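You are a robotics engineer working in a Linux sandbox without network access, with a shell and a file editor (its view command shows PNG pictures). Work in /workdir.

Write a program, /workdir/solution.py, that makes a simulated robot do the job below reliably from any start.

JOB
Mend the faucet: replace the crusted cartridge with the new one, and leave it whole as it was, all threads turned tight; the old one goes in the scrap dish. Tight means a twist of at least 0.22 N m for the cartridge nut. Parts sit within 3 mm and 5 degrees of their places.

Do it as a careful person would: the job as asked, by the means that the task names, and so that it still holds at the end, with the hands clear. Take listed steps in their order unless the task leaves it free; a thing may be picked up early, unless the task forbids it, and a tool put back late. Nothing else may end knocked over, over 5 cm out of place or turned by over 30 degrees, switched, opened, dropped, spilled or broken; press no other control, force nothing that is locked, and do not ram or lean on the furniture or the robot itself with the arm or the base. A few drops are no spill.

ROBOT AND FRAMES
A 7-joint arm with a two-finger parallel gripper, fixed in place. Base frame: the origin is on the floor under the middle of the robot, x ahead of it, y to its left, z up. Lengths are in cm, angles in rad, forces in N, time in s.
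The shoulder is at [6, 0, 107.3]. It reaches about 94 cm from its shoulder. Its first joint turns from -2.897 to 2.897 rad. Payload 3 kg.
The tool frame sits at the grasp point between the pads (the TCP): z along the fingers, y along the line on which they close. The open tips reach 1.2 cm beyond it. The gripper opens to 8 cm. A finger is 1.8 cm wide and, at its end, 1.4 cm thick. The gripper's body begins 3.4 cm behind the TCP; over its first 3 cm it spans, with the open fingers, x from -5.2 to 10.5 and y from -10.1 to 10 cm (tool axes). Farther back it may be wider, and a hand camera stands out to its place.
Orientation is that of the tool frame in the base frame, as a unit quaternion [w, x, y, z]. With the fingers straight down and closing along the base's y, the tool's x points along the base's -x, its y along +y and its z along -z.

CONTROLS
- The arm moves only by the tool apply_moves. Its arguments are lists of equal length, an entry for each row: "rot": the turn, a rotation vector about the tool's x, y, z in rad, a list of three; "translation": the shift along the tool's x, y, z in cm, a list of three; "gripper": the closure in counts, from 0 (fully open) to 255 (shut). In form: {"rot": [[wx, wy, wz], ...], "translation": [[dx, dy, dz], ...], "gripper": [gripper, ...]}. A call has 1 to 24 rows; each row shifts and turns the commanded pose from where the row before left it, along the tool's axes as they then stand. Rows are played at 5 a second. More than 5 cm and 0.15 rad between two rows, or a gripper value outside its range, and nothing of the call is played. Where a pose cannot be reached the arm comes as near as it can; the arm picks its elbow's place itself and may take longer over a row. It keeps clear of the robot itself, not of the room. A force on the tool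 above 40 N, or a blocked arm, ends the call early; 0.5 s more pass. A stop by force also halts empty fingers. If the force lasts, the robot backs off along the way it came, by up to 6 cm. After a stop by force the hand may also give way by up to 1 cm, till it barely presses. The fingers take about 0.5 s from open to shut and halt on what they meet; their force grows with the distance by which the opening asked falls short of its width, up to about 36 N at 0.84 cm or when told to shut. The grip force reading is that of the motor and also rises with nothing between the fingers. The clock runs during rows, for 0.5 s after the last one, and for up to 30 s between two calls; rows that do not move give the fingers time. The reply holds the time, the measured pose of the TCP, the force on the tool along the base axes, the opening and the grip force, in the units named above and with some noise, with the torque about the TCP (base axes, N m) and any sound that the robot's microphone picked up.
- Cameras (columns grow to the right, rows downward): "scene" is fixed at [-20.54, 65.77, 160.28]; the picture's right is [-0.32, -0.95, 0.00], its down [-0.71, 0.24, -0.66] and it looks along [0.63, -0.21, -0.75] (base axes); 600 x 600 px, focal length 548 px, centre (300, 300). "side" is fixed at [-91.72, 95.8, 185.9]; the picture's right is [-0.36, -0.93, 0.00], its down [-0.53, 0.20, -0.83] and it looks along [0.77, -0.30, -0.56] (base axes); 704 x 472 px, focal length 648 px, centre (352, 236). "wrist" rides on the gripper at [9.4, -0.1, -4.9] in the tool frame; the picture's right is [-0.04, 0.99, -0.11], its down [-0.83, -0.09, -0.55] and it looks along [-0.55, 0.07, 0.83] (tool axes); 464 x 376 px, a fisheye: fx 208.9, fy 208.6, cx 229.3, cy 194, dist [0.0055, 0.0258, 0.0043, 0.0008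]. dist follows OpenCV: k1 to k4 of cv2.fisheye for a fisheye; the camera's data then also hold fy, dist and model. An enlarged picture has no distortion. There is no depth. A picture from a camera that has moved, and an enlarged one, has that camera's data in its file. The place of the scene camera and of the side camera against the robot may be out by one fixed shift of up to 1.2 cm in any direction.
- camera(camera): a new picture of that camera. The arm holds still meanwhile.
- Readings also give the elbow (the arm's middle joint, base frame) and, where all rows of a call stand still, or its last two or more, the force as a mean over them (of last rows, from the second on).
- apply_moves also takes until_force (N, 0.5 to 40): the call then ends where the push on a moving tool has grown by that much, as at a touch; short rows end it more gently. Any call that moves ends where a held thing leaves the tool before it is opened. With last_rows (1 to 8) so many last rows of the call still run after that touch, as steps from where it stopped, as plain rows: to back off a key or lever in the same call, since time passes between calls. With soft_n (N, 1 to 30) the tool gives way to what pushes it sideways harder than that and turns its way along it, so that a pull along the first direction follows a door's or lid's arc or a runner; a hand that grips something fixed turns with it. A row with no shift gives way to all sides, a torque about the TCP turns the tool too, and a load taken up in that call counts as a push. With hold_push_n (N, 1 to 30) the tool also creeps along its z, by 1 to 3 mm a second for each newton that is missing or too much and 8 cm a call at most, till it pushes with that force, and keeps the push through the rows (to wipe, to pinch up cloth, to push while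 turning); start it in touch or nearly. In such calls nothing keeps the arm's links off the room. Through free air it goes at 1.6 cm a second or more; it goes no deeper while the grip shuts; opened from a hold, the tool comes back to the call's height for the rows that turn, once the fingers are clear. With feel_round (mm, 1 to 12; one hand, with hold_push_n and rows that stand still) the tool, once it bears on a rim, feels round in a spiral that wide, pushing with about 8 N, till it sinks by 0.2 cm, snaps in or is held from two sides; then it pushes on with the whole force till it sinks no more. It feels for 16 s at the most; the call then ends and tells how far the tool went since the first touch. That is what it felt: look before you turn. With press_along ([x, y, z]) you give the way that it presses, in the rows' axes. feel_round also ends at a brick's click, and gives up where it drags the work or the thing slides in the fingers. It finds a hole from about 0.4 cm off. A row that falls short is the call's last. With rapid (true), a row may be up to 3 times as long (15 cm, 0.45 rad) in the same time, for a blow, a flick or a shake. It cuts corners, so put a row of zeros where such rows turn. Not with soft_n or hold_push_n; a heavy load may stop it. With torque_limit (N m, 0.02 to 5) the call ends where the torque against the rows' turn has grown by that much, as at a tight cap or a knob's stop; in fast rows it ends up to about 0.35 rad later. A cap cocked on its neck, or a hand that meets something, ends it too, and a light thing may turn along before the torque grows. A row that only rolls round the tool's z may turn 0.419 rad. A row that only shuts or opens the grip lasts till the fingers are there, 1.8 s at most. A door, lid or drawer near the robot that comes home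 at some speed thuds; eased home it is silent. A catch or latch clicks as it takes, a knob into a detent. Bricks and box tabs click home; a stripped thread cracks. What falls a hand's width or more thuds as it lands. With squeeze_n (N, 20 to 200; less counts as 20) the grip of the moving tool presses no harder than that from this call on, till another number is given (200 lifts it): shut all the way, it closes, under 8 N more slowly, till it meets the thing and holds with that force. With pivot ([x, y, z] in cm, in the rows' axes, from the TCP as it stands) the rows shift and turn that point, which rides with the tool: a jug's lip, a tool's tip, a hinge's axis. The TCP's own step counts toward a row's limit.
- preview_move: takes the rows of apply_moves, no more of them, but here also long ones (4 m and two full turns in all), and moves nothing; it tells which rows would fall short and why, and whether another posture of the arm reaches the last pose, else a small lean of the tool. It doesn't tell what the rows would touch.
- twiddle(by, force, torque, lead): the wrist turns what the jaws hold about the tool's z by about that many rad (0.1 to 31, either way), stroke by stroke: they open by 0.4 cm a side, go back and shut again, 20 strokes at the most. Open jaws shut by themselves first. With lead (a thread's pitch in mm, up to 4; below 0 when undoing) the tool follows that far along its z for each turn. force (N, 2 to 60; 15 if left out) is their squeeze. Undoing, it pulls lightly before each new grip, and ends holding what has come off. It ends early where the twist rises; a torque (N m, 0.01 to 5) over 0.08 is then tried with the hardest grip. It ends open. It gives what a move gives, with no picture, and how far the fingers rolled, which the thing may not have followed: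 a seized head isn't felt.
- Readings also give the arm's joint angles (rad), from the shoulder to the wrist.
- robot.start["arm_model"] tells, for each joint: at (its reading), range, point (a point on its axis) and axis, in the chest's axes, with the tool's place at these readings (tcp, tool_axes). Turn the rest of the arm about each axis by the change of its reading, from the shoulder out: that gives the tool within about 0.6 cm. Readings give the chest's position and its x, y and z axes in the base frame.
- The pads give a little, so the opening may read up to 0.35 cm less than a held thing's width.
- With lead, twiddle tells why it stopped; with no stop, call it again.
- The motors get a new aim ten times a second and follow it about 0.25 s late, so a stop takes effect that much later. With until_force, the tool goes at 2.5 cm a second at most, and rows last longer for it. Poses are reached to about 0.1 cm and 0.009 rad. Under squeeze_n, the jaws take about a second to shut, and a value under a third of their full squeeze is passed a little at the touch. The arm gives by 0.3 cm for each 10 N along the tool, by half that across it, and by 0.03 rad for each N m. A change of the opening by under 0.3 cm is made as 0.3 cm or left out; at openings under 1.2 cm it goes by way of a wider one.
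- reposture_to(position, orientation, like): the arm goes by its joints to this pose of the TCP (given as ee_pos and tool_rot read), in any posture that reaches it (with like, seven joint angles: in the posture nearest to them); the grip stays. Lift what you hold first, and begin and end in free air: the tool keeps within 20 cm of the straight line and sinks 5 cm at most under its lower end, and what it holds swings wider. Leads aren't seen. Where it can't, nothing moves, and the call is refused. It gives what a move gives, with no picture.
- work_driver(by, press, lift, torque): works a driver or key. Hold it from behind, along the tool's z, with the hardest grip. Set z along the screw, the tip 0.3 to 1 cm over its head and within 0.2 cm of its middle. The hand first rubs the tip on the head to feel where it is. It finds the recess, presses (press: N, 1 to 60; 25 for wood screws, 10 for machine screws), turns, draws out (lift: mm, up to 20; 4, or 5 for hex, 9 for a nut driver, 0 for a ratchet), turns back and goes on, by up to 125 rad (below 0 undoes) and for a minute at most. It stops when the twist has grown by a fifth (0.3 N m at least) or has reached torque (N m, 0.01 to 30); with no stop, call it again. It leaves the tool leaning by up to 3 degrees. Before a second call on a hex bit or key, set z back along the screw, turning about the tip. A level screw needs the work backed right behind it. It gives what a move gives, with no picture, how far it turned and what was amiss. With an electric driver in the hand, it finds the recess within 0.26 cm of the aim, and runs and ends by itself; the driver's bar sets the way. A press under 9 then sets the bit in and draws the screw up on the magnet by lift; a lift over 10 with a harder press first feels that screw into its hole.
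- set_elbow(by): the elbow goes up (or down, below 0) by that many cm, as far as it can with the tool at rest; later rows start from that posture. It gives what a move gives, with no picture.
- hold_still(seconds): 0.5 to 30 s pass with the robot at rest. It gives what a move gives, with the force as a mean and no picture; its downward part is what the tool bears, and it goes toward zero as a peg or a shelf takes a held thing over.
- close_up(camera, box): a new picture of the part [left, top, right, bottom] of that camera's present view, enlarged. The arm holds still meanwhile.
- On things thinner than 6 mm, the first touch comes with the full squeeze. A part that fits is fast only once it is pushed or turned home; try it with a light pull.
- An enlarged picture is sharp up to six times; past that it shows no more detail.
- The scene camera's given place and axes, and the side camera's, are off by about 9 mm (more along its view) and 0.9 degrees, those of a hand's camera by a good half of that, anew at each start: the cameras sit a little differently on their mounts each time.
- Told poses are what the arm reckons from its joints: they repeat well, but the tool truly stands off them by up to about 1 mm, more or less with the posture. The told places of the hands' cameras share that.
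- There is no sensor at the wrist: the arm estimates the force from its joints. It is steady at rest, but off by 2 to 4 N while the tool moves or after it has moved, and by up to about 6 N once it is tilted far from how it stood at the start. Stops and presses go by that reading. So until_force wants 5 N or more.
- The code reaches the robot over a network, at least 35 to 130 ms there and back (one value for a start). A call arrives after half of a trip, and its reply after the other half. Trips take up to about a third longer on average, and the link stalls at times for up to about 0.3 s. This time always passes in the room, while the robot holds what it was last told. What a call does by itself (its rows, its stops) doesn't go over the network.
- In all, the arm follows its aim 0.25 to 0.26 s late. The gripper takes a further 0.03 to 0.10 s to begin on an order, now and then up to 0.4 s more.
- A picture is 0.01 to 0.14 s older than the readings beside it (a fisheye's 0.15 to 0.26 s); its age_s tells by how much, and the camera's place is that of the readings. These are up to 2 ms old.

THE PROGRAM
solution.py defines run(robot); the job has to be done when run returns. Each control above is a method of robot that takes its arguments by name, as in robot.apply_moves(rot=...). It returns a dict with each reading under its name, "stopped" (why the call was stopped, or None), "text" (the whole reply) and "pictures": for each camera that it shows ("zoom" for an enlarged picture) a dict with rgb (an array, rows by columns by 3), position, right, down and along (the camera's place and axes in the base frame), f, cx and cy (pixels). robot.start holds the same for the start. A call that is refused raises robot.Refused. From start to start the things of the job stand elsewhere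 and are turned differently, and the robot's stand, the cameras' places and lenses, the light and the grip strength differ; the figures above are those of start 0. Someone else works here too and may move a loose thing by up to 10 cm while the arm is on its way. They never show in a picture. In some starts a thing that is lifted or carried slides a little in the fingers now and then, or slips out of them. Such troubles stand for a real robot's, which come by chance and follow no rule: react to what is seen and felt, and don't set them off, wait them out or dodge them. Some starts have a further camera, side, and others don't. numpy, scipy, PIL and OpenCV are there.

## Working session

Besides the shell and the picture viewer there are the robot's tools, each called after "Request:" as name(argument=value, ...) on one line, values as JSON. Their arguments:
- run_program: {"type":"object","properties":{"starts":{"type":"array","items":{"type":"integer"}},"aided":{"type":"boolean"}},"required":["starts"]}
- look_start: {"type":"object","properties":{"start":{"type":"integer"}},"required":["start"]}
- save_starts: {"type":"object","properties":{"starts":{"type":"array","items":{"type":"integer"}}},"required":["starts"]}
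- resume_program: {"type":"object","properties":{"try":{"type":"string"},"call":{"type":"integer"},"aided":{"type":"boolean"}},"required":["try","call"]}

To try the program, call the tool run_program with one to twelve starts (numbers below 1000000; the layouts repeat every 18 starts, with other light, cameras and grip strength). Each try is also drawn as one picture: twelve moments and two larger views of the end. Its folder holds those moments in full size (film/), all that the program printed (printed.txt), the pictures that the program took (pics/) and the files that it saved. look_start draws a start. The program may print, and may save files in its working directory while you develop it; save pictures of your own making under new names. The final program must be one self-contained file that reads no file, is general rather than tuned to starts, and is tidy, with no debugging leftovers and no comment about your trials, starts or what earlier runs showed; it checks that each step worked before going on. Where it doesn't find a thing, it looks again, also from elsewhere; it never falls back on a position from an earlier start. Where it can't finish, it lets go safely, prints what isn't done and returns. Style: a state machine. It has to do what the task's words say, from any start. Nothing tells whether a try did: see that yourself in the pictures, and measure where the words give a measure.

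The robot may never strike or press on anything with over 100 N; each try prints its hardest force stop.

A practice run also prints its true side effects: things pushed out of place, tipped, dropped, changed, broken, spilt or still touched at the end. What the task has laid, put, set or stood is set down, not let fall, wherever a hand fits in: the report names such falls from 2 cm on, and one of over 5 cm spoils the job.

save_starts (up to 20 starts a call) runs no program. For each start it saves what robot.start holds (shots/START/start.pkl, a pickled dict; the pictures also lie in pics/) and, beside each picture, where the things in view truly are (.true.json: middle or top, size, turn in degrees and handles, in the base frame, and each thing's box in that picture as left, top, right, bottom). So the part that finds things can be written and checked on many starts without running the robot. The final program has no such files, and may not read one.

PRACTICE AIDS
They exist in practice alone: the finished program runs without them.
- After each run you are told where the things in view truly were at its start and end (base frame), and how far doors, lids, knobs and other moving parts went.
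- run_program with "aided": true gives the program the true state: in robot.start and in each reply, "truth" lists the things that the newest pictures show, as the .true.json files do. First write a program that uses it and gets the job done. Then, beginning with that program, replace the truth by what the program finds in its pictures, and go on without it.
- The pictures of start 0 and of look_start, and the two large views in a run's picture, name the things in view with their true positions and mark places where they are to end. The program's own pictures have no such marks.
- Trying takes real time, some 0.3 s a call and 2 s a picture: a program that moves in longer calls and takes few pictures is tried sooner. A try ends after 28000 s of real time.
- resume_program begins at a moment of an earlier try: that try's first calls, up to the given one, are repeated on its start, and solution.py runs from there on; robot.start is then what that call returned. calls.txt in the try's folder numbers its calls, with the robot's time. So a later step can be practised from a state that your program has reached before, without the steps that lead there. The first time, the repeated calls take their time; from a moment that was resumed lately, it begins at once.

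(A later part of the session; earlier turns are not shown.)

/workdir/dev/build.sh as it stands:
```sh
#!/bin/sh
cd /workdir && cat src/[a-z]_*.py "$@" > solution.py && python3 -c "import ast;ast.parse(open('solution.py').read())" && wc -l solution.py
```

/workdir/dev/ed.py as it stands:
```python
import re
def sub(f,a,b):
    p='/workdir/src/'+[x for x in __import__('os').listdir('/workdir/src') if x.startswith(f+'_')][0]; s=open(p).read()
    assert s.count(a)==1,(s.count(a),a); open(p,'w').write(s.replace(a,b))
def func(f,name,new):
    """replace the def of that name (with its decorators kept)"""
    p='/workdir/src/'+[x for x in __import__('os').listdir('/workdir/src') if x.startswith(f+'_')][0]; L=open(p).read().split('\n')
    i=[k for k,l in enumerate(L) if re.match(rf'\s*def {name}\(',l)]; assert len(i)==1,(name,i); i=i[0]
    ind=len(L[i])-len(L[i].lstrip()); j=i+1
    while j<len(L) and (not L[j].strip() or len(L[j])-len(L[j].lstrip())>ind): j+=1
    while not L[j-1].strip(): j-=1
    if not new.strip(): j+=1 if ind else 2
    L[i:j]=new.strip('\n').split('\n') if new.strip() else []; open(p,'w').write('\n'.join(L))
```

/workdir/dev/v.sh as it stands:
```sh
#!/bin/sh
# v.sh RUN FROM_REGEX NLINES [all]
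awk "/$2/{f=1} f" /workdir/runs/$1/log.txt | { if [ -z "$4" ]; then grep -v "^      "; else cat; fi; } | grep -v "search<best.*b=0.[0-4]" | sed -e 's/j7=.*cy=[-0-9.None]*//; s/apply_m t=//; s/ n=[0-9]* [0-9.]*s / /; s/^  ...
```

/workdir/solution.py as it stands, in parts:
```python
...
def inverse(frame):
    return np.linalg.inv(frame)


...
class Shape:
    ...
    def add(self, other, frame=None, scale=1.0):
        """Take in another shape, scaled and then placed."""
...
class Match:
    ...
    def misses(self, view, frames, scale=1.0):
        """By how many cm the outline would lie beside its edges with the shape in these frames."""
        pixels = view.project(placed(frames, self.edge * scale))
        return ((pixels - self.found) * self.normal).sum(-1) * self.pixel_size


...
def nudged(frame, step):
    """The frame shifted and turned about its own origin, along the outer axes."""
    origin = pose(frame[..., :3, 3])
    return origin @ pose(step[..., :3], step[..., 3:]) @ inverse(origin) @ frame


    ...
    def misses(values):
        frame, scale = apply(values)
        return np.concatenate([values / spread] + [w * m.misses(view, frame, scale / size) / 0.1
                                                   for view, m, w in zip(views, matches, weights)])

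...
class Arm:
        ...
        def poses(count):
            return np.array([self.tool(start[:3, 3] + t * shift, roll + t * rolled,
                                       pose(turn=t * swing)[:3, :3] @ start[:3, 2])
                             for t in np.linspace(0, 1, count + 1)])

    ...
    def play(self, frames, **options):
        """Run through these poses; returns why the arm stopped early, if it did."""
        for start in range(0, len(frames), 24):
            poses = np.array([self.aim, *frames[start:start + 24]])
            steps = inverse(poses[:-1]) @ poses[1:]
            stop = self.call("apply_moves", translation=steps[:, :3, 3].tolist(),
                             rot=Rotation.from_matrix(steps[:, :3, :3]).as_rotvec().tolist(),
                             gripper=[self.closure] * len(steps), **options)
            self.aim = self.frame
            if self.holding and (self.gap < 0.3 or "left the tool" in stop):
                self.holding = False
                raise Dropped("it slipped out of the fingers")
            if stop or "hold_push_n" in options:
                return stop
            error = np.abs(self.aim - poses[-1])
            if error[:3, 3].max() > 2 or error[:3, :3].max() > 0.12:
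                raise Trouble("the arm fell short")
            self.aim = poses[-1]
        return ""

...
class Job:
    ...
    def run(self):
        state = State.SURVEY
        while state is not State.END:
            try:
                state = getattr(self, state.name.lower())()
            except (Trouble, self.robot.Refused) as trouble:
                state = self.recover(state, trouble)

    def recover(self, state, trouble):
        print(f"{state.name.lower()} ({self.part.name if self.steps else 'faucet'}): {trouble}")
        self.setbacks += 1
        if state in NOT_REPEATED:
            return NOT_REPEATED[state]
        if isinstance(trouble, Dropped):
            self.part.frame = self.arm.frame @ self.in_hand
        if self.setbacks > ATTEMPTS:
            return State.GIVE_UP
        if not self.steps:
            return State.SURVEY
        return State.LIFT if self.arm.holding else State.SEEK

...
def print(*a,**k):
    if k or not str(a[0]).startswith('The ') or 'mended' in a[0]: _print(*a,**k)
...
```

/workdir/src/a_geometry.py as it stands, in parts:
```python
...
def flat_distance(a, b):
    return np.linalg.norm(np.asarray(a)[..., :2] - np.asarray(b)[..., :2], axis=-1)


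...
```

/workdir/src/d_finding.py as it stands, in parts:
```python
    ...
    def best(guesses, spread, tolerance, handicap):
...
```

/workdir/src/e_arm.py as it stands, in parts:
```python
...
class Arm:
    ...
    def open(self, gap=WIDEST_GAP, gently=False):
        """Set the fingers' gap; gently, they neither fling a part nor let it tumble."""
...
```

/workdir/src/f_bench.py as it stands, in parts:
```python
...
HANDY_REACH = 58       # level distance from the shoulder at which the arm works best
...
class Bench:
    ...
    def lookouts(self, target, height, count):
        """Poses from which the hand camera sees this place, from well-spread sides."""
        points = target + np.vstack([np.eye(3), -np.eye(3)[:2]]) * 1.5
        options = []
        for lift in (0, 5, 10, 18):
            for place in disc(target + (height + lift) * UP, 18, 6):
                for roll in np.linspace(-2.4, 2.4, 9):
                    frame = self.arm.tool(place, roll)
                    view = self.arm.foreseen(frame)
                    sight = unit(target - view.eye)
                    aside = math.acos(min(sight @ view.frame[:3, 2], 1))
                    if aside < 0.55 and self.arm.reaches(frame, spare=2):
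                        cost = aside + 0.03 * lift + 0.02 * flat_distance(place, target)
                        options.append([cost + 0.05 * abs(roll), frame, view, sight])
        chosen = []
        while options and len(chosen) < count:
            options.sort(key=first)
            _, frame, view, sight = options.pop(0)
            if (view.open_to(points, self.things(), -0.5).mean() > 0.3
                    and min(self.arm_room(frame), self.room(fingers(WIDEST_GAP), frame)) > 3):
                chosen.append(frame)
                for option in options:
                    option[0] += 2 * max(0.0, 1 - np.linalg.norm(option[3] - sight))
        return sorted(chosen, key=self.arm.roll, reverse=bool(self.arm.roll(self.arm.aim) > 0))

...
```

View /workdir/start0/pics/000_side.png

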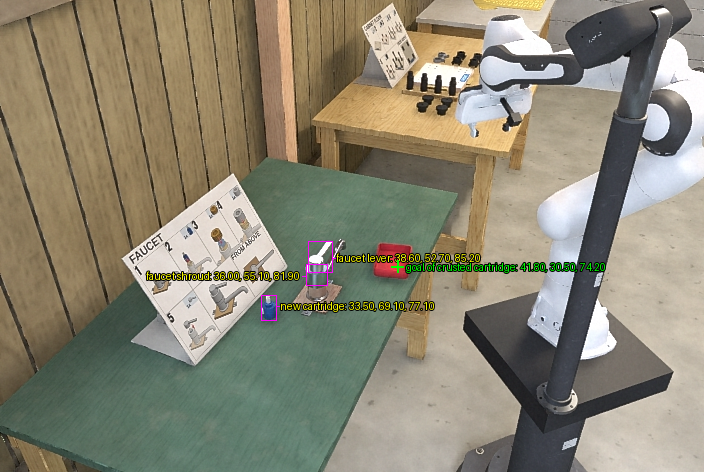

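```bash
cd /workdir && cat > /tmp/e.py <<'E'
exec(open('/workdir/dev/ed.py').read())
func('f','unhandy','''
    def rearward(self, places):
        """How far these places lie behind the shoulder, where the robot's mast cramps the arm."""
        return np.maximum(0, self.arm.shoulder[0] - places[..., 0])

    def unhandy(self, places):
        """How far these places lie outside the zone in which the arm works best."""
        off_ring = np.abs(flat_distance(places, self.arm.shoulder) - HANDY_REACH)
        return np.maximum(0, off_ring - 12) + 0.4 * self.rearward(places)
''')
sub('f','''                        cost = aside + 0.03 * lift + 0.02 * flat_distance(place, target)
                        options.append([cost + 0.05 * abs(roll), frame, view, sight])
''','''                        detour = 1.5 * lift + flat_distance(place, target) + self.rearward(place)
                        cost = aside + 0.02 * detour + 0.05 * abs(roll)
                        options.append([cost, frame, view, sight])
''')
E
python3 /tmp/e.py; dev/v.sh 053_start145 "VERIFY n=162" 130 all | grep -v "^best" | cut -c1-130 | awk '/^SEEK/{s=1} /^VERIFY/{s=0} !s' | head -60;  grep -A3 MEASURED runs/053_start145/log.txt
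```

```text
VERIFY n=162 crusted cartridge (52.79,0.12,75.51) y-6.7 t90.2 TRUE (52.20,-3.10,73.3) y-7.0 t90
APPROACH n=162 crusted cartridge (52.79,0.12,75.51) y-6.7 t90.2 TRUE (52.20,-3.10,73.3) y-7.0 t90
MAKE_ROOM n=162 crusted cartridge (52.79,0.12,75.51) y-6.7 t90.2 TRUE (52.20,-3.10,73.3) y-7.0 t90
DRAG n=162 crusted cartridge (52.79,0.12,75.51) y-6.7 t90.2 TRUE (52.20,-3.10,73.3) y-7.0 t90
163 355.9 n=3  p=[51.42, -2.97, 93.64] F=[-0.6, -0.6, 0.5] gap=8.0    
164 357.2 n=4  p=[51.47, -3.02, 87.29] F=[-1.3, -0.6, 0.9] gap=8.0    
165 360.2 n=10 {'until_force': 10} p=[51.49, -2.99, 81.26] F=[-1.0, 1.1, -0.5] gap=8.0    
166 363.9 n=16 {'until_force': 8} p=[52.59, -3.17, 75.28] F=[-2.5, -0.5, 0.1] gap=8.0    
167 364.9 n=2  p=[52.59, -3.19, 75.29] F=[-2.4, -0.6, 0.3] gap=7.2    
168 366.4 n=3 {'squeeze_n': 20} p=[52.59, -3.19, 75.29] F=[-2.4, -0.7, 0.2] gap=6.72    
169 368.0 n=5 {'until_force': 10} p=[52.62, -5.15, 75.38] F=[-2.2, 0.9, 0.2] gap=6.72    
VERIFY n=185 crusted cartridge (52.03,-1.70,75.51) y-8.3 t90.3 TRUE (51.40,-4.90,72.8) y-8.0 t90
APPROACH n=185 crusted cartridge (52.03,-1.70,75.51) y-8.3 t90.3 TRUE (51.40,-4.90,72.8) y-8.0 t90
MAKE_ROOM n=185 crusted cartridge (52.03,-1.70,75.51) y-8.3 t90.3 TRUE (51.40,-4.90,72.8) y-8.0 t90
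DRAG n=185 crusted cartridge (52.03,-1.70,75.51) y-8.3 t90.3 TRUE (51.40,-4.90,72.8) y-8.0 t90
186 414.0 n=11  p=[48.23, -8.01, 93.66] F=[-1.3, -0.1, 0.6] gap=8.0    
187 415.4 n=4  p=[48.12, -7.93, 86.18] F=[0.2, -1.6, 0.7] gap=8.0    
188 418.3 n=10 {'until_force': 10} p=[48.11, -7.89, 80.15] F=[0.4, -1.2, 2.9] gap=8.0    
189 422.1 n=16 {'until_force': 8} p=[50.92, -5.48, 76.33] F=[-2.2, -2.8, -0.5] gap=8.0    stopped in row 16: the force on the tool
!! Trouble('the fingers met something on their way round it')
VERIFY n=204 crusted cartridge (52.00,-1.70,75.53) y-8.0 t90.4 TRUE (51.40,-4.90,72.8) y-8.0 t90
APPROACH n=204 crusted cartridge (52.00,-1.70,75.53) y-8.0 t90.4 TRUE (51.40,-4.90,72.8) y-8.0 t90
MAKE_ROOM n=204 crusted cartridge (52.00,-1.70,75.53) y-8.0 t90.4 TRUE (51.40,-4.90,72.8) y-8.0 t90
DRAG n=204 crusted cartridge (52.00,-1.70,75.53) y-8.0 t90.4 TRUE (51.40,-4.90,72.8) y-8.0 t90
205 471.2 n=5  p=[48.53, -4.34, 93.74] F=[-0.8, -1.5, 0.5] gap=8.0    
206 472.5 n=4  p=[48.44, -4.4, 87.46] F=[-0.2, -1.7, 1.6] gap=8.0    
207 475.5 n=10 {'until_force': 10} p=[48.47, -4.4, 81.43] F=[-2.2, -1.3, -0.7] gap=8.0    
208 478.5 n=15 {'until_force': 8} p=[50.72, -4.86, 77.96] F=[-1.6, -0.1, 0.6] gap=8.0    stopped in row 13: the force on the tool 
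!! Trouble('the fingers met something on their way round it')
VERIFY n=225 crusted cartridge (52.01,-1.72,75.51) y-8.1 t90.4 TRUE (51.40,-4.90,72.8) y-8.0 t90
APPROACH n=225 crusted cartridge (52.01,-1.72,75.51) y-8.1 t90.4 TRUE (51.40,-4.90,72.8) y-8.0 t90
MAKE_ROOM n=225 crusted cartridge (52.01,-1.72,75.51) y-8.1 t90.4 TRUE (51.40,-4.90,72.8) y-8.0 t90
DRAG n=225 crusted cartridge (52.01,-1.72,75.51) y-8.1 t90.4 TRUE (51.40,-4.90,72.8) y-8.0 t90
226 527.8 n=11  p=[49.4, -4.61, 93.61] F=[-1.7, -0.6, -1.1] gap=8.0    
227 528.9 n=3  p=[49.48, -4.59, 88.07] F=[-2.0, 0.4, -0.5] gap=8.0    
228 531.9 n=10 {'until_force': 10} p=[49.48, -4.62, 82.04] F=[-1.6, -0.2, 0.0] gap=8.0    
229 535.6 n=16 {'until_force': 8} p=[51.84, -5.03, 76.49] F=[-3.9, -0.8, -0.7] gap=8.0    
230 536.6 n=2  p=[51.84, -5.04, 76.5] F=[-3.7, -0.8, -0.6] gap=7.24    
231 537.9 n=3 {'squeeze_n': 20} p=[51.84, -5.04, 76.5] F=[-3.9, -0.8, -0.7] gap=6.68    
232 541.9 n=17 {'until_force': 10} p=[49.78, 2.75, 76.5] F=[-1.7, -0.7, -0.2] gap=6.68    
VERIFY n=248 crusted cartridge (50.06,6.10,75.55) y-7.7 t90.4 TRUE (49.40,2.80,72.9) y-8.0 t90
APPROACH n=248 crusted cartridge (50.06,6.10,75.55) y-7.7 t90.4 TRUE (49.40,2.80,72.9) y-8.0 t90
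MAKE_ROOM n=248 crusted cartridge (50.06,6.10,75.55) y-7.7 t90.4 TRUE (49.40,2.80,72.9) y-8.0 t90
DRAG n=248 crusted cartridge (50.06,6.10,75.55) y-7.7 t90.4 TRUE (49.40,2.80,72.9) y-8.0 t90
249 588.0 n=13  p=[46.53, 8.09, 93.71] F=[-1.9, 0.6, -2.5] gap=8.0    
250 589.5 n=5  p=[46.62, 8.1, 85.3] F=[-2.0, -0.5, -1.5] gap=8.0    
251 592.5 n=10 {'until_force': 10} p=[46.53, 8.1, 79.36] F=[-1.1, 1.1, 0.5] gap=8.0    
252 596.3 n=16 {'until_force': 8} p=[49.79, 4.34, 76.07] F=[-1.2, 2.2, 1.6] gap=8.0    
253 597.5 n=2  p=[49.81, 4.37, 76.06] F=[-2.0, 1.7, 2.0] gap=6.96    
254 599.4 n=3 {'squeeze_n': 20} p=[49.74, 4.34, 76.07] F=[-0.9, 1.5, 2.1] gap=4.98    
255 601.8 n=9 {'until_force': 10} p=[45.92, 3.25, 76.04] F=[-0.7, 0.8, -1.3] gap=4.97    
VERIFY n=271 crusted cartridge (46.08,5.25,75.43) y-3.1 t90.2 TRUE (45.70,2.00,72.8) y-3.0 t90
APPROACH n=271 crusted cartridge (46.08,5.25,75.43) y-3.1 t90.2 TRUE (45.70,2.00,72.8) y-3.0 t90
MAKE_ROOM n=271 crusted cartridge (46.08,5.25,75.43) y-3.1 t90.2 TRUE (45.70,2.00,72.8) y-3.0 t90
DRAG n=271 crusted cartridge (46.08,5.25,75.43) y-3.1 t90.2 TRUE (45.70,2.00,72.8) y-3.0 t90
  MEASURED (57.53,9.12,73.70) y-96.8 t0.0 size 0.989 lever 11.47 [0.46 0.5  0.5 ] TRUE (57.50,9.10,80.3) y-97.0 t0 [45.3, -12.7, 74.1] [11.4, 4.1, 2.8] [84.0, 86.8] 
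  leaflet (80.90,8.33,73.70) y-99.5 t0.0 TRUE (80.60,8.50,73.7) y-100.0 t0 
  dish (45.55,-12.59,73.70) y103.8 t0.0 new (45.48,21.37,73.70) y0.0 t0.0 TRUE (45.30,21.90,73.7) y-180.0 t0
NEXT_STEP n=33 lever (57.53,9.12,84.06) y-96.8 t0.0 TRUE (57.44,9.12,84.0) y-97.0 t0
```

```bash
cd /workdir && dev/build.sh && awk 'length>100{print FILENAME": "FNR}' solution.py; python3 -m pyflakes solution.py 2>&1 | head; cat > /tmp/u.py <<'E'
import ast,re,collections
s=open('/workdir/solution.py').read(); t=ast.parse(s)
names=set()
for n in ast.walk(t):
    if isinstance(n,(ast.FunctionDef,ast.ClassDef)): names.add(n.name)
    if isinstance(n,ast.Name) and isinstance(n.ctx,ast.Store): names.add(n.id)
    if isinstance(n,ast.Attribute) and isinstance(n.ctx,ast.Store): names.add(n.attr)
    if isinstance(n,ast.alias): names.add(n.asname or n.name)
    if isinstance(n,ast.arg): names.add(n.arg)
use=collections.Counter()
for n in ast.walk(t):
    if isinstance(n,ast.Name) and isinstance(n.ctx,ast.Load): use[n.id]+=1
    if isinstance(n,ast.Attribute) and isinstance(n.ctx,ast.Load): use[n.attr]+=1
print('unused',sorted(n for n in names if not use[n]))
for f in ast.walk(t):
    if isinstance(f,ast.FunctionDef):
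        st={n.id for n in ast.walk(f) if isinstance(n,ast.Name) and isinstance(n.ctx,ast.Store)}|{a.arg for a in f.args.args}
        ld={n.id for n in ast.walk(f) if isinstance(n,ast.Name) and isinstance(n.ctx,ast.Load)}
        if st-ld-{'_','self'}: print(f.name,st-ld)
import builtins
print('undefined',{n.id for n in ast.walk(t) if isinstance(n,ast.Name)}-names-set(dir(builtins)))
E
python3 /tmp/u.py; grep -n -i -E "truth|trial|start [0-9]|debug|open\(['\"]" solution.py
```

```text
1923 solution.py
python3.13: No module named pyflakes
unused ['_', 'approach', 'check_stem', 'drag', 'give_up', 'grip', 'make_room', 'measure', 'next_step', 'press', 'release', 'scrap', 'seek', 'survey', 'tighten', 'unscrew', 'verify', 'withdraw']
undefined set()
563:        trials = nudged(frame, np.vstack([np.zeros(6), 1e-4 * np.eye(6)[free]]))
564:        misses = np.hstack([m.misses(view, trials) for view, m in zip(views, matches)])
884:        trial = poses(16)
885:        steps = inverse(trial[:-1]) @ trial[1:]
```

```bash
cd /workdir && cat > /tmp/e.py <<'E'
exec(open('/workdir/dev/ed.py').read())
sub('g','''            except (Trouble, self.robot.Refused) as trouble:
''','''            except (Trouble, self.robot.Refused, ValueError) as trouble:
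''')
sub('g','''    def recover(self, state, trouble):
''','''    def recover(self, state, trouble):
        """The state to go on with after a failed check, a refused call or a fit without data."""
''')
sub('c','''        trials = nudged(frame, np.vstack''','''        probes = nudged(frame, np.vstack''')
sub('c','''m.misses(view, trials)''','''m.misses(view, probes)''')
sub('e','''        trial = poses(16)
        steps = inverse(trial[:-1]) @ trial[1:]
''','''        coarse = poses(16)
        steps = inverse(coarse[:-1]) @ coarse[1:]
''')
E
python3 /tmp/e.py; dev/build.sh; cp solution.py dev/clean_v1.py
```

```text
1924 solution.py
```

Request:
run_program(starts=[152,153,154,155,156,157,158,159,160,161,162,163])

```text
start 152: the program ran to its end; ended at 666 s after 337 calls; force stops 0; side effects: none; picture: runs/054_start152/film.png
truly, at the start (base frame, cm): new cartridge middle [5.2, 69.3, 76.4], turned 158.0 degrees; faucet shroud middle [37.3, 60.7, 81.1], turned -2.0 degrees; faucet lever middle [40.8, 60.6, 84.4], turned -2.0 degrees; faucet scrap top [63.6, 49.1, 73.6], turned 4.0 degrees
truly, at the end (base frame, cm): new cartridge middle [37.3, 60.6, 81.7], turned -2.0 degrees; faucet shroud middle [37.3, 60.7, 81.1], turned 23.0 degrees; faucet lever middle [40.8, 60.6, 84.4], turned -2.0 degrees; crusted cartridge middle [63.5, 49.0, 76.8], turned -10.0 degrees; faucet scrap top [63.6, 49.1, 73.6], turned 4.0 degrees; leaflet middle [40.5, 81.0, 86.7], turned -1.0 degrees; scrap dish middle [63.6, 49.1, 74.6], turned 4.0 degrees
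The lever is set aside.
The shroud is set aside.
The cartridge nut is set aside.
The crusted cartridge is put in the scrap dish.
The new cartridge is fitted.
The cartridge nut is fitted.
approach (shroud): it is not where it was
The shroud is fitted.
The lever is fitted.
The faucet is mended.

start 153: the program ran to its end; ended at 853 s after 427 calls; force stops 1, the hardest at 40 N; side effects: none; picture: runs/054_start153/film.png
truly, at the start (base frame, cm): new cartridge middle [24.9, 79.1, 77.5], turned -1.0 degrees; faucet shroud middle [34.7, 62.3, 82.5], turned -41.0 degrees; faucet lever middle [37.4, 59.9, 85.8], turned -41.0 degrees; faucet scrap top [63.8, 50.0, 74.5], turned -72.0 degrees
truly, at the end (base frame, cm): new cartridge middle [34.6, 62.2, 83.0], turned -41.0 degrees; faucet shroud middle [34.7, 62.3, 82.5], turned -45.0 degrees; faucet lever middle [37.5, 59.9, 85.8], turned -41.0 degrees; crusted cartridge middle [64.1, 49.9, 77.9], turned -10.0 degrees; faucet scrap top [63.8, 50.0, 74.5], turned -72.0 degrees; leaflet middle [48.9, 91.2, 88.1], turned -37.0 degrees; scrap dish middle [63.8, 50.0, 75.6], turned -72.0 degrees
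The lever is set aside.
The shroud is set aside.
lift (cartridge nut): it slipped out of the fingers
park (cartridge nut): it slipped out of the fingers
approach (cartridge nut): it is not where it was
The cartridge nut is set aside.
The crusted cartridge is put in the scrap dish.
insert (new cartridge): it slipped out of the fingers
The new cartridge is fitted.
The cartridge nut is fitted.
The shroud is fitted.
The lever is fitted.
The faucet is mended.

start 154: the program ran to its end; ended at 577 s after 288 calls; force stops 0; side effects: none; picture: runs/054_start154/film.png
truly, at the start (base frame, cm): new cartridge middle [34.4, 43.1, 76.3], turned -30.0 degrees; faucet shroud middle [38.5, 50.8, 81.0], turned -49.0 degrees; faucet lever middle [40.7, 48.2, 84.2], turned -49.0 degrees; faucet scrap top [55.0, 17.7, 73.5], turned -30.0 degrees
truly, at the end (base frame, cm): new cartridge middle [38.4, 50.8, 81.6], turned -49.0 degrees; faucet shroud middle [38.5, 50.8, 81.0], turned -49.0 degrees; faucet lever middle [40.7, 48.2, 84.2], turned -50.0 degrees; crusted cartridge middle [55.0, 17.7, 76.7], turned -30.0 degrees; faucet scrap top [55.0, 17.7, 73.5], turned -30.0 degrees; leaflet middle [63.9, 73.8, 86.3], turned -54.0 degrees
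The lever is set aside.
The shroud is set aside.
The cartridge nut is set aside.
The crusted cartridge is put in the scrap dish.
The new cartridge is fitted.
The cartridge nut is fitted.
The shroud is fitted.
The lever is fitted.
The faucet is mended.

start 155: the program ran to its end; ended at 809 s after 380 calls; force stops 0; side effects: none; picture: runs/054_start155/film.png
truly, at the start (base frame, cm): new cartridge middle [44.5, 75.4, 78.0], turned 2.0 degrees; faucet shroud middle [61.6, 36.8, 82.7], turned -76.0 degrees; faucet lever middle [62.4, 33.4, 85.9], turned -76.0 degrees; faucet scrap top [57.8, 6.1, 75.3], turned -57.0 degrees; scrap dish middle [57.8, 6.1, 76.4], turned -57.0 degrees
truly, at the end (base frame, cm): new cartridge middle [61.4, 36.7, 83.2], turned -75.0 degrees; faucet shroud middle [61.6, 36.8, 82.7], turned -81.0 degrees; faucet lever middle [62.4, 33.4, 85.9], turned -75.0 degrees; crusted cartridge middle [57.9, 6.0, 78.4], turned -31.0 degrees; faucet scrap top [57.8, 6.1, 75.3], turned -57.0 degrees; scrap dish middle [57.8, 6.1, 76.4], turned -57.0 degrees; leaflet middle [98.0, 39.6, 87.4], turned -72.0 degrees
The lever is set aside.
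The shroud is set aside.
The cartridge nut is set aside.
The crusted cartridge is put in the scrap dish.
park (new cartridge): it slipped out of the fingers
grip (new cartridge): the fingers didn't close on it
The new cartridge is fitted.
The cartridge nut is fitted.
The shroud is fitted.
The lever is fitted.
The faucet is mended.

start 156: the program ran to its end; ended at 624 s after 294 calls; force stops 0; side effects: none; picture: runs/054_start156/film.png
truly, at the start (base frame, cm): new cartridge middle [9.1, 58.3, 78.1], turned 6.0 degrees; faucet shroud middle [34.1, 54.3, 82.9], turned -45.0 degrees; faucet lever middle [36.6, 51.8, 86.2], turned -45.0 degrees; faucet scrap top [57.4, 32.4, 75.2], turned -59.0 degrees; scrap dish middle [57.4, 32.4, 76.3], turned -59.0 degrees
truly, at the end (base frame, cm): new cartridge middle [34.1, 54.2, 83.4], turned -44.0 degrees; faucet shroud middle [34.1, 54.3, 82.9], turned -44.0 degrees; faucet lever middle [36.7, 51.8, 86.2], turned -45.0 degrees; crusted cartridge middle [57.3, 32.4, 78.5], turned -10.0 degrees; faucet scrap top [57.4, 32.4, 75.2], turned -59.0 degrees; leaflet middle [47.9, 73.8, 88.4], turned -58.0 degrees; scrap dish middle [57.4, 32.4, 76.3], turned -59.0 degrees
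The lever is set aside.
The shroud is set aside.
The cartridge nut is set aside.
The crusted cartridge is put in the scrap dish.
The new cartridge is fitted.
The cartridge nut is fitted.
The shroud is fitted.
The lever is fitted.
The faucet is mended.

start 157: the program ran to its end; ended at 820 s after 409 calls; force stops 0; side effects: none; picture: runs/054_start157/film.png
truly, at the start (base frame, cm): new cartridge middle [4.2, 51.7, 77.0], turned 100.0 degrees; faucet shroud middle [16.6, 59.7, 81.9], turned -32.0 degrees; faucet lever middle [19.6, 57.8, 85.2], turned -32.0 degrees; faucet scrap top [26.9, 39.5, 74.2], turned -46.0 degrees; scrap dish middle [26.9, 39.5, 75.2], turned -46.0 degrees; leaflet middle [34.8, 71.9, 87.4], turned -26.0 degrees
truly, at the end (base frame, cm): new cartridge middle [16.5, 59.6, 82.4], turned -33.0 degrees; faucet shroud middle [16.6, 59.7, 81.9], turned -28.0 degrees; faucet lever middle [19.6, 57.8, 85.2], turned -32.0 degrees; crusted cartridge middle [27.1, 39.5, 77.4], turned 10.0 degrees; faucet scrap top [26.9, 39.5, 74.2], turned -46.0 degrees; leaflet middle [34.8, 71.9, 87.4], turned -26.0 degrees; scrap dish middle [26.9, 39.5, 75.2], turned -46.0 degrees
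The lever is set aside.
The shroud is set aside.
The cartridge nut is set aside.
The crusted cartridge is put in the scrap dish.
insert (new cartridge): it slipped out of the fingers
The new cartridge is fitted.
The cartridge nut is fitted.
insert (shroud): it slipped out of the fingers
The shroud is fitted.
The lever is fitted.
The faucet is mended.

start 158: the program ran to its end; ended at 739 s after 367 calls; force stops 0; side effects: none; picture: runs/054_start158/film.png
truly, at the start (base frame, cm): new cartridge middle [59.1, 72.5, 77.4], turned -70.0 degrees; faucet shroud middle [58.1, 33.6, 82.2], turned -82.0 degrees; faucet lever middle [58.6, 30.0, 85.6], turned -82.0 degrees; faucet scrap top [57.1, 7.2, 74.4], turned -106.0 degrees
truly, at the end (base frame, cm): new cartridge middle [63.9, 69.8, 75.8], turned -117.0 degrees; cartridge nut middle [75.7, 6.1, 75.2], turned 34.0 degrees; faucet shroud middle [73.2, 21.2, 75.8], turned -76.0 degrees; faucet lever middle [50.0, 50.0, 75.4], turned -100.0 degrees; crusted cartridge middle [57.1, 7.5, 77.7], turned -30.0 degrees; faucet scrap top [57.1, 7.2, 74.4], turned -106.0 degrees; leaflet middle [85.5, 45.3, 87.6], turned -69.0 degrees
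The lever is set aside.
The shroud is set aside.
The cartridge nut is set aside.
The crusted cartridge is put in the scrap dish.
park (new cartridge): it slipped out of the fingers
drag (new cartridge): there is no room to grasp it
drag (new cartridge): there is no room to grasp it
drag (new cartridge): there is no room to grasp it
drag (new cartridge): there is no room to grasp it
drag (new cartridge): there is no room to grasp it
drag (new cartridge): there is no room to grasp it
drag (new cartridge): there is no room to grasp it
drag (new cartridge): there is no room to grasp it
drag (new cartridge): there is no room to grasp it
drag (new cartridge): there is no room to grasp it
drag (new cartridge): there is no room to grasp it
drag (new cartridge): there is no room to grasp it
Not done: the new cartridge is not fitted.
Not done: the cartridge nut is not fitted.
Not done: the shroud is not fitted.
Not done: the lever is not fitted.

start 159: the program ran to its end; ended at 631 s after 312 calls; force stops 0; side effects: none; picture: runs/054_start159/film.png
truly, at the start (base frame, cm): new cartridge middle [13.6, 77.6, 76.4], turned -156.0 degrees; faucet shroud middle [26.0, 63.5, 81.1], turned -30.0 degrees; faucet lever middle [29.0, 61.8, 84.3], turned -30.0 degrees; faucet scrap top [56.7, 38.5, 73.6], turned -66.0 degrees; scrap dish middle [56.7, 38.5, 74.6], turned -66.0 degrees
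truly, at the end (base frame, cm): new cartridge middle [26.0, 63.4, 81.6], turned -30.0 degrees; faucet shroud middle [26.0, 63.5, 81.1], turned -35.0 degrees; faucet lever middle [29.0, 61.8, 84.3], turned -31.0 degrees; crusted cartridge middle [56.7, 38.8, 76.8], turned -10.0 degrees; faucet scrap top [56.7, 38.5, 73.6], turned -66.0 degrees; leaflet middle [44.2, 86.5, 86.8], turned -12.0 degrees
The lever is set aside.
The shroud is set aside.
The cartridge nut is set aside.
The crusted cartridge is put in the scrap dish.
The new cartridge is fitted.
The cartridge nut is fitted.
The shroud is fitted.
The lever is fitted.
The faucet is mended.

start 160: the program ran to its end; ended at 592 s after 291 calls; force stops 0; side effects: none; picture: runs/054_start160/film.png
truly, at the start (base frame, cm): new cartridge middle [31.4, 75.4, 76.9], turned -117.0 degrees; faucet shroud middle [34.6, 46.2, 81.9], turned -48.0 degrees; faucet lever middle [37.1, 43.5, 85.4], turned -48.0 degrees; faucet scrap top [62.2, 20.0, 73.9], turned -68.0 degrees; leaflet middle [64.6, 53.9, 86.7], turned -68.0 degrees
truly, at the end (base frame, cm): new cartridge middle [34.5, 46.1, 82.5], turned -47.0 degrees; faucet shroud middle [34.6, 46.2, 81.9], turned -46.0 degrees; faucet lever middle [37.1, 43.5, 85.4], turned -47.0 degrees; crusted cartridge middle [62.1, 20.1, 77.3], turned -30.0 degrees; faucet scrap top [62.2, 20.0, 73.9], turned -68.0 degrees; leaflet middle [64.6, 53.9, 86.7], turned -68.0 degrees
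The lever is set aside.
The shroud is set aside.
The cartridge nut is set aside.
The crusted cartridge is put in the scrap dish.
The new cartridge is fitted.
The cartridge nut is fitted.
The shroud is fitted.
The lever is fitted.
The faucet is mended.

start 161: the program ran to its end; ended at 782 s after 406 calls; force stops 0; side effects: none; picture: runs/054_start161/film.png
truly, at the start (base frame, cm): new cartridge middle [10.7, 56.3, 76.7], turned 70.0 degrees; faucet shroud middle [26.0, 54.0, 81.5], turned -44.0 degrees; faucet lever middle [28.5, 51.6, 84.8], turned -44.0 degrees; faucet scrap top [39.0, 24.3, 73.8], turned -69.0 degrees; leaflet middle [43.3, 67.2, 86.2], turned -31.0 degrees; scrap dish middle [39.0, 24.3, 74.9], turned -69.0 degrees
truly, at the end (base frame, cm): new cartridge middle [25.9, 53.9, 82.1], turned -44.0 degrees; faucet shroud middle [26.0, 54.0, 81.5], turned 152.0 degrees; faucet lever middle [28.5, 51.5, 84.8], turned -44.0 degrees; crusted cartridge middle [38.9, 24.1, 77.1], turned -10.0 degrees; faucet scrap top [39.0, 24.3, 73.8], turned -69.0 degrees; leaflet middle [43.3, 67.2, 86.2], turned -31.0 degrees; scrap dish middle [39.0, 24.3, 74.9], turned -69.0 degrees
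The lever is set aside.
park (shroud): it slipped out of the fingers
seek (shroud): the fingers didn't close on it
The shroud is set aside.
The cartridge nut is set aside.
The crusted cartridge is put in the scrap dish.
The new cartridge is fitted.
The cartridge nut is fitted.
The shroud is fitted.
The lever is fitted.
The faucet is mended.

start 162: the program ran to its end; ended at 650 s after 298 calls; force stops 0; side effects: none; picture: runs/054_start162/film.png
truly, at the start (base frame, cm): new cartridge middle [33.4, 69.1, 77.1], turned -175.0 degrees; faucet shroud middle [36.0, 55.2, 81.9], turned -43.0 degrees; faucet lever middle [38.6, 52.8, 85.2], turned -43.0 degrees; faucet scrap top [41.8, 30.5, 74.2], turned -30.0 degrees; scrap dish middle [41.8, 30.5, 75.2], turned -30.0 degrees
truly, at the end (base frame, cm): new cartridge middle [35.9, 55.1, 82.4], turned -42.0 degrees; faucet shroud middle [36.0, 55.2, 81.9], turned -42.0 degrees; faucet lever middle [38.6, 52.8, 85.2], turned -42.0 degrees; crusted cartridge middle [42.0, 30.8, 77.5], turned -10.0 degrees; faucet scrap top [41.8, 30.5, 74.2], turned -30.0 degrees; leaflet middle [43.9, 81.0, 87.2], turned -47.0 degrees; scrap dish middle [41.8, 30.5, 75.2], turned -30.0 degrees
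The lever is set aside.
The shroud is set aside.
The cartridge nut is set aside.
The crusted cartridge is put in the scrap dish.
The new cartridge is fitted.
The cartridge nut is fitted.
The shroud is fitted.
The lever is fitted.
The faucet is mended.

start 163: the program ran to its end; ended at 631 s after 299 calls; force stops 0; side effects: none; picture: runs/054_start163/film.png
truly, at the start (base frame, cm): new cartridge middle [45.3, 21.9, 77.1], turned -180.0 degrees; faucet shroud middle [57.5, 9.1, 82.0], turned -97.0 degrees; faucet lever middle [57.0, 5.5, 85.4], turned -97.0 degrees; faucet scrap top [45.3, -12.7, 74.1], turned -76.0 degrees; scrap dish middle [45.3, -12.7, 75.1], turned -76.0 degrees
truly, at the end (base frame, cm): new cartridge middle [57.4, 9.2, 82.6], turned -98.0 degrees; faucet shroud middle [57.5, 9.1, 82.0], turned -98.0 degrees; faucet lever middle [57.1, 5.5, 85.4], turned -97.0 degrees; crusted cartridge middle [45.3, -12.5, 77.5], turned -70.0 degrees; faucet scrap top [45.3, -12.7, 74.1], turned -76.0 degrees; leaflet middle [80.6, 8.5, 86.8], turned -100.0 degrees; scrap dish middle [45.3, -12.7, 75.1], turned -76.0 degrees
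The lever is set aside.
The shroud is set aside.
The cartridge nut is set aside.
The crusted cartridge is put in the scrap dish.
The new cartridge is fitted.
The cartridge nut is fitted.
The shroud is fitted.
The lever is fitted.
The faucet is mended.
```

```bash
cd /workdir; cmp solution.py dev/clean_v1.py && echo same; sed -n 130,215p runs/054_start158/calls.txt | tr '\n' ';' | sed 's/apply_moves/m/g; s/ s / /g'; echo; ls runs/054_start158/pics | grep png | tr '\n' ' ' | cut -c1-900; echo; cat dev/mkresume.py; cat dev/t9.py
```

```text
same
130 307.2 m;131 308.0 m;132 310.4 m;133 312.4 m;134 313.7 m;135 316.5 m;136 317.9 m;137 319.0 hold_still;138 319.0 close_up;139 320.4 m;140 324.0 m;141 324.8 m;142 325.7 m;143 326.8 hold_still;144 326.9 camera;145 330.3 m;146 334.0 m;147 336.0 m;148 337.4 m;149 338.3 m;150 341.5 m;151 342.6 hold_still;152 342.6 close_up;153 344.8 m;154 346.2 m;155 350.4 m;156 351.4 m;157 352.8 m;158 355.8 m;159 356.8 hold_still;160 356.9 close_up;161 358.5 m;162 359.3 m;163 360.4 hold_still;164 360.4 close_up;165 363.7 m;166 364.5 m;167 365.5 hold_still;168 365.6 close_up;169 379.6 m;170 382.0 m;171 384.1 m;172 385.1 hold_still;173 385.2 close_up;174 386.8 m;175 387.6 m;176 389.7 m;177 390.8 hold_still;178 390.9 close_up;179 392.6 m;180 394.0 m;181 395.4 m;182 396.4 hold_still;183 396.5 close_up;184 398.2 m;185 400.3 m;186 401.8 m;187 403.2 m;188 407.5 m;189 409.0 m;190 412.0 m;191 413.1 hold_still;192 413.1 close_up;193 415.6 m;194 416.3 m;195 417.4 hold_still;196 417.5 close_up;197 420.9 m;198 421.7 m;199 422.8 hold_still;200 422.8 close_up;201 430.0 m;202 431.2 m;203 432.3 m;204 433.8 m;205 436.8 m;206 437.8 hold_still;207 437.9 close_up;208 441.4 m;209 442.4 m;210 443.4 hold_still;211 443.5 close_up;212 445.9 m;213 446.7 m;214 447.8 hold_still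;215 447.8 close_up;
000_scene.png 000_side.png 000_wrist.png 001_scene.png 006_wrist.png 009_wrist.png 013_wrist.png 020_zoom.png 026_zoom.png 032_zoom.png 037_zoom.png 042_zoom.png 049_zoom.png 059_zoom.png 065_wrist.png 075_zoom.png 081_zoom.png 092_zoom.png 098_wrist.png 106_zoom.png 112_zoom.png 135_zoom.png 142_wrist.png 150_zoom.png 156_zoom.png 166_zoom.png 172_wrist.png 181_zoom.png 190_zoom.png 194_zoom.png 198_zoom.png 204_zoom.png 209_zoom.png 214_zoom.png 224_zoom.png 228_zoom.png 233_zoom.png 240_zoom.png 244_zoom.png 249_zoom.png 256_zoom.png 261_zoom.png 265_zoom.png 272_zoom.png 277_zoom.png 281_zoom.png 288_zoom.png 292_zoom.png 297_zoom.png 304_zoom.png 308_zoom.png 313_zoom.png 320_zoom.png 324_zoom.png 329_zoom.png 336_zoom.png 340_zoom.png 344_zoom.png 352_zoom.png 356_zoom.png 360_zoom.png 368_zoom.png 372_zoom.png 376_zoom.png 383_zoom.png 387_zoom.png 392_zoom.png 399_zoom.png 403_zo

# usage: mkresume.py RUN FIT_INDEX NSTEPS STATE > dev/x1.py
import pickle,sys
R=pickle.load(open(f'/workdir/runs/{sys.argv[1]}/rec.pkl','rb')); f=[r for r in R if r[0]=='fit'][int(sys.argv[2])]
F={k:v.tolist() for k,v in f[5].items()}; F[f[2]]=f[4][1].tolist()
print(f'''
_F={F}
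def _survey(j):
    b=j.bench=Bench(j.arm,np.array(_F['faucet body']),{f[6]}); j.arm.mount.error=np.array({f[7].tolist()}); b.inland[:]=20
    for t in (b.lever,b.shroud,b.nut,b.old,b.new,b.dish,b.leaflet): t.frame=np.array(_F[t.name])
    c=[b.lever,b.shroud,b.nut]
    j.steps=([(p,Goal.BENCH) for p in c]+[(b.old,Goal.DISH)]+[(p,Goal.SEAT) for p in [b.new,*c[::-1]]])[-{sys.argv[3]}:]
    return State.{sys.argv[4]}
Job.survey=_survey
_run=run
def run(robot):
    robot.start['pictures']=robot.camera(camera='wrist')['pictures']; _run(robot)
''')
exec(open('/workdir/dev/load.py').read())
class Rb: pass
rb=Rb(); rb.start=pickle.load(open('/workdir/shots/0/start.pkl','rb'))
rng=np.random.default_rng(int(sys.argv[1]))
runs=[f'044_start{k}' for k in range(112,124)]
import collections; tally=collections.Counter()
for run in runs[int(sys.argv[1])%2::2]:
    r=Rec(run); fits=[f for f in r.fits if f[2].startswith('crust')]
    if not fits: continue
    f=fits[0]; arm=Arm(rb); b=Bench(arm,f[5]['faucet body'],f[6])
    for t in (b.lever,b.shroud,b.nut,b.old,b.new,b.dish,b.leaflet): t.frame=f[5][t.name]
    b.map_top([r.pic(i) for i in (1,2,3)])
    for k in range(int(sys.argv[2])):
        for t in (b.lever,b.shroud,b.nut,b.old,b.new): t.frame=f[5][t.name]
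        part=[b.lever,b.shroud,b.nut,b.new,b.new][rng.integers(5)]; part.frame=None
        while True:
            place=b.body.place+np.r_[rng.normal(size=2)*13,0]
            faces=list(resting_frames(part,place,b.height)); q=rng.integers(len(faces))
            if part is b.new and q==2: continue
            fr=faces[q][rng.integers(len(faces[q]))]
            if b.room(part.shape,fr,with_top=False)>0 and b.from_edge(fr[None,:3,3])[0]>2 and placed(inverse(b.leaflet.frame),fr[None,:3,3])[0,1]<0: break
        part.frame=fr; res='loop'; t0=time.time(); rel=placed(inverse(b.body.frame),part.middle[None])[0]
        for it in range(8):
            g,h=b.choose_grasp(part,True)
            if g is not None: res='ok' if it==0 else 'ok after detour'; break
            n=b.neighbour(part)
            if n is not None: n.frame=None; continue
            try: s,e=b.choose_drag(part)
            except Trouble as e: res=str(e); break
            part.frame=e@inverse(s)@part.frame
        tally[res]+=1
        if not res.startswith('ok'): print(run,part.name,'face',q,'rel',rel[:2].round(1),'reach',round(flat_distance(part.middle,arm.shoulder)),{t.name:round(t.distance(part.skin).min(),1) for t in b.things(part) if t.distance(part.skin).min()<5},res,it,flush=True)
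print(tally)
```

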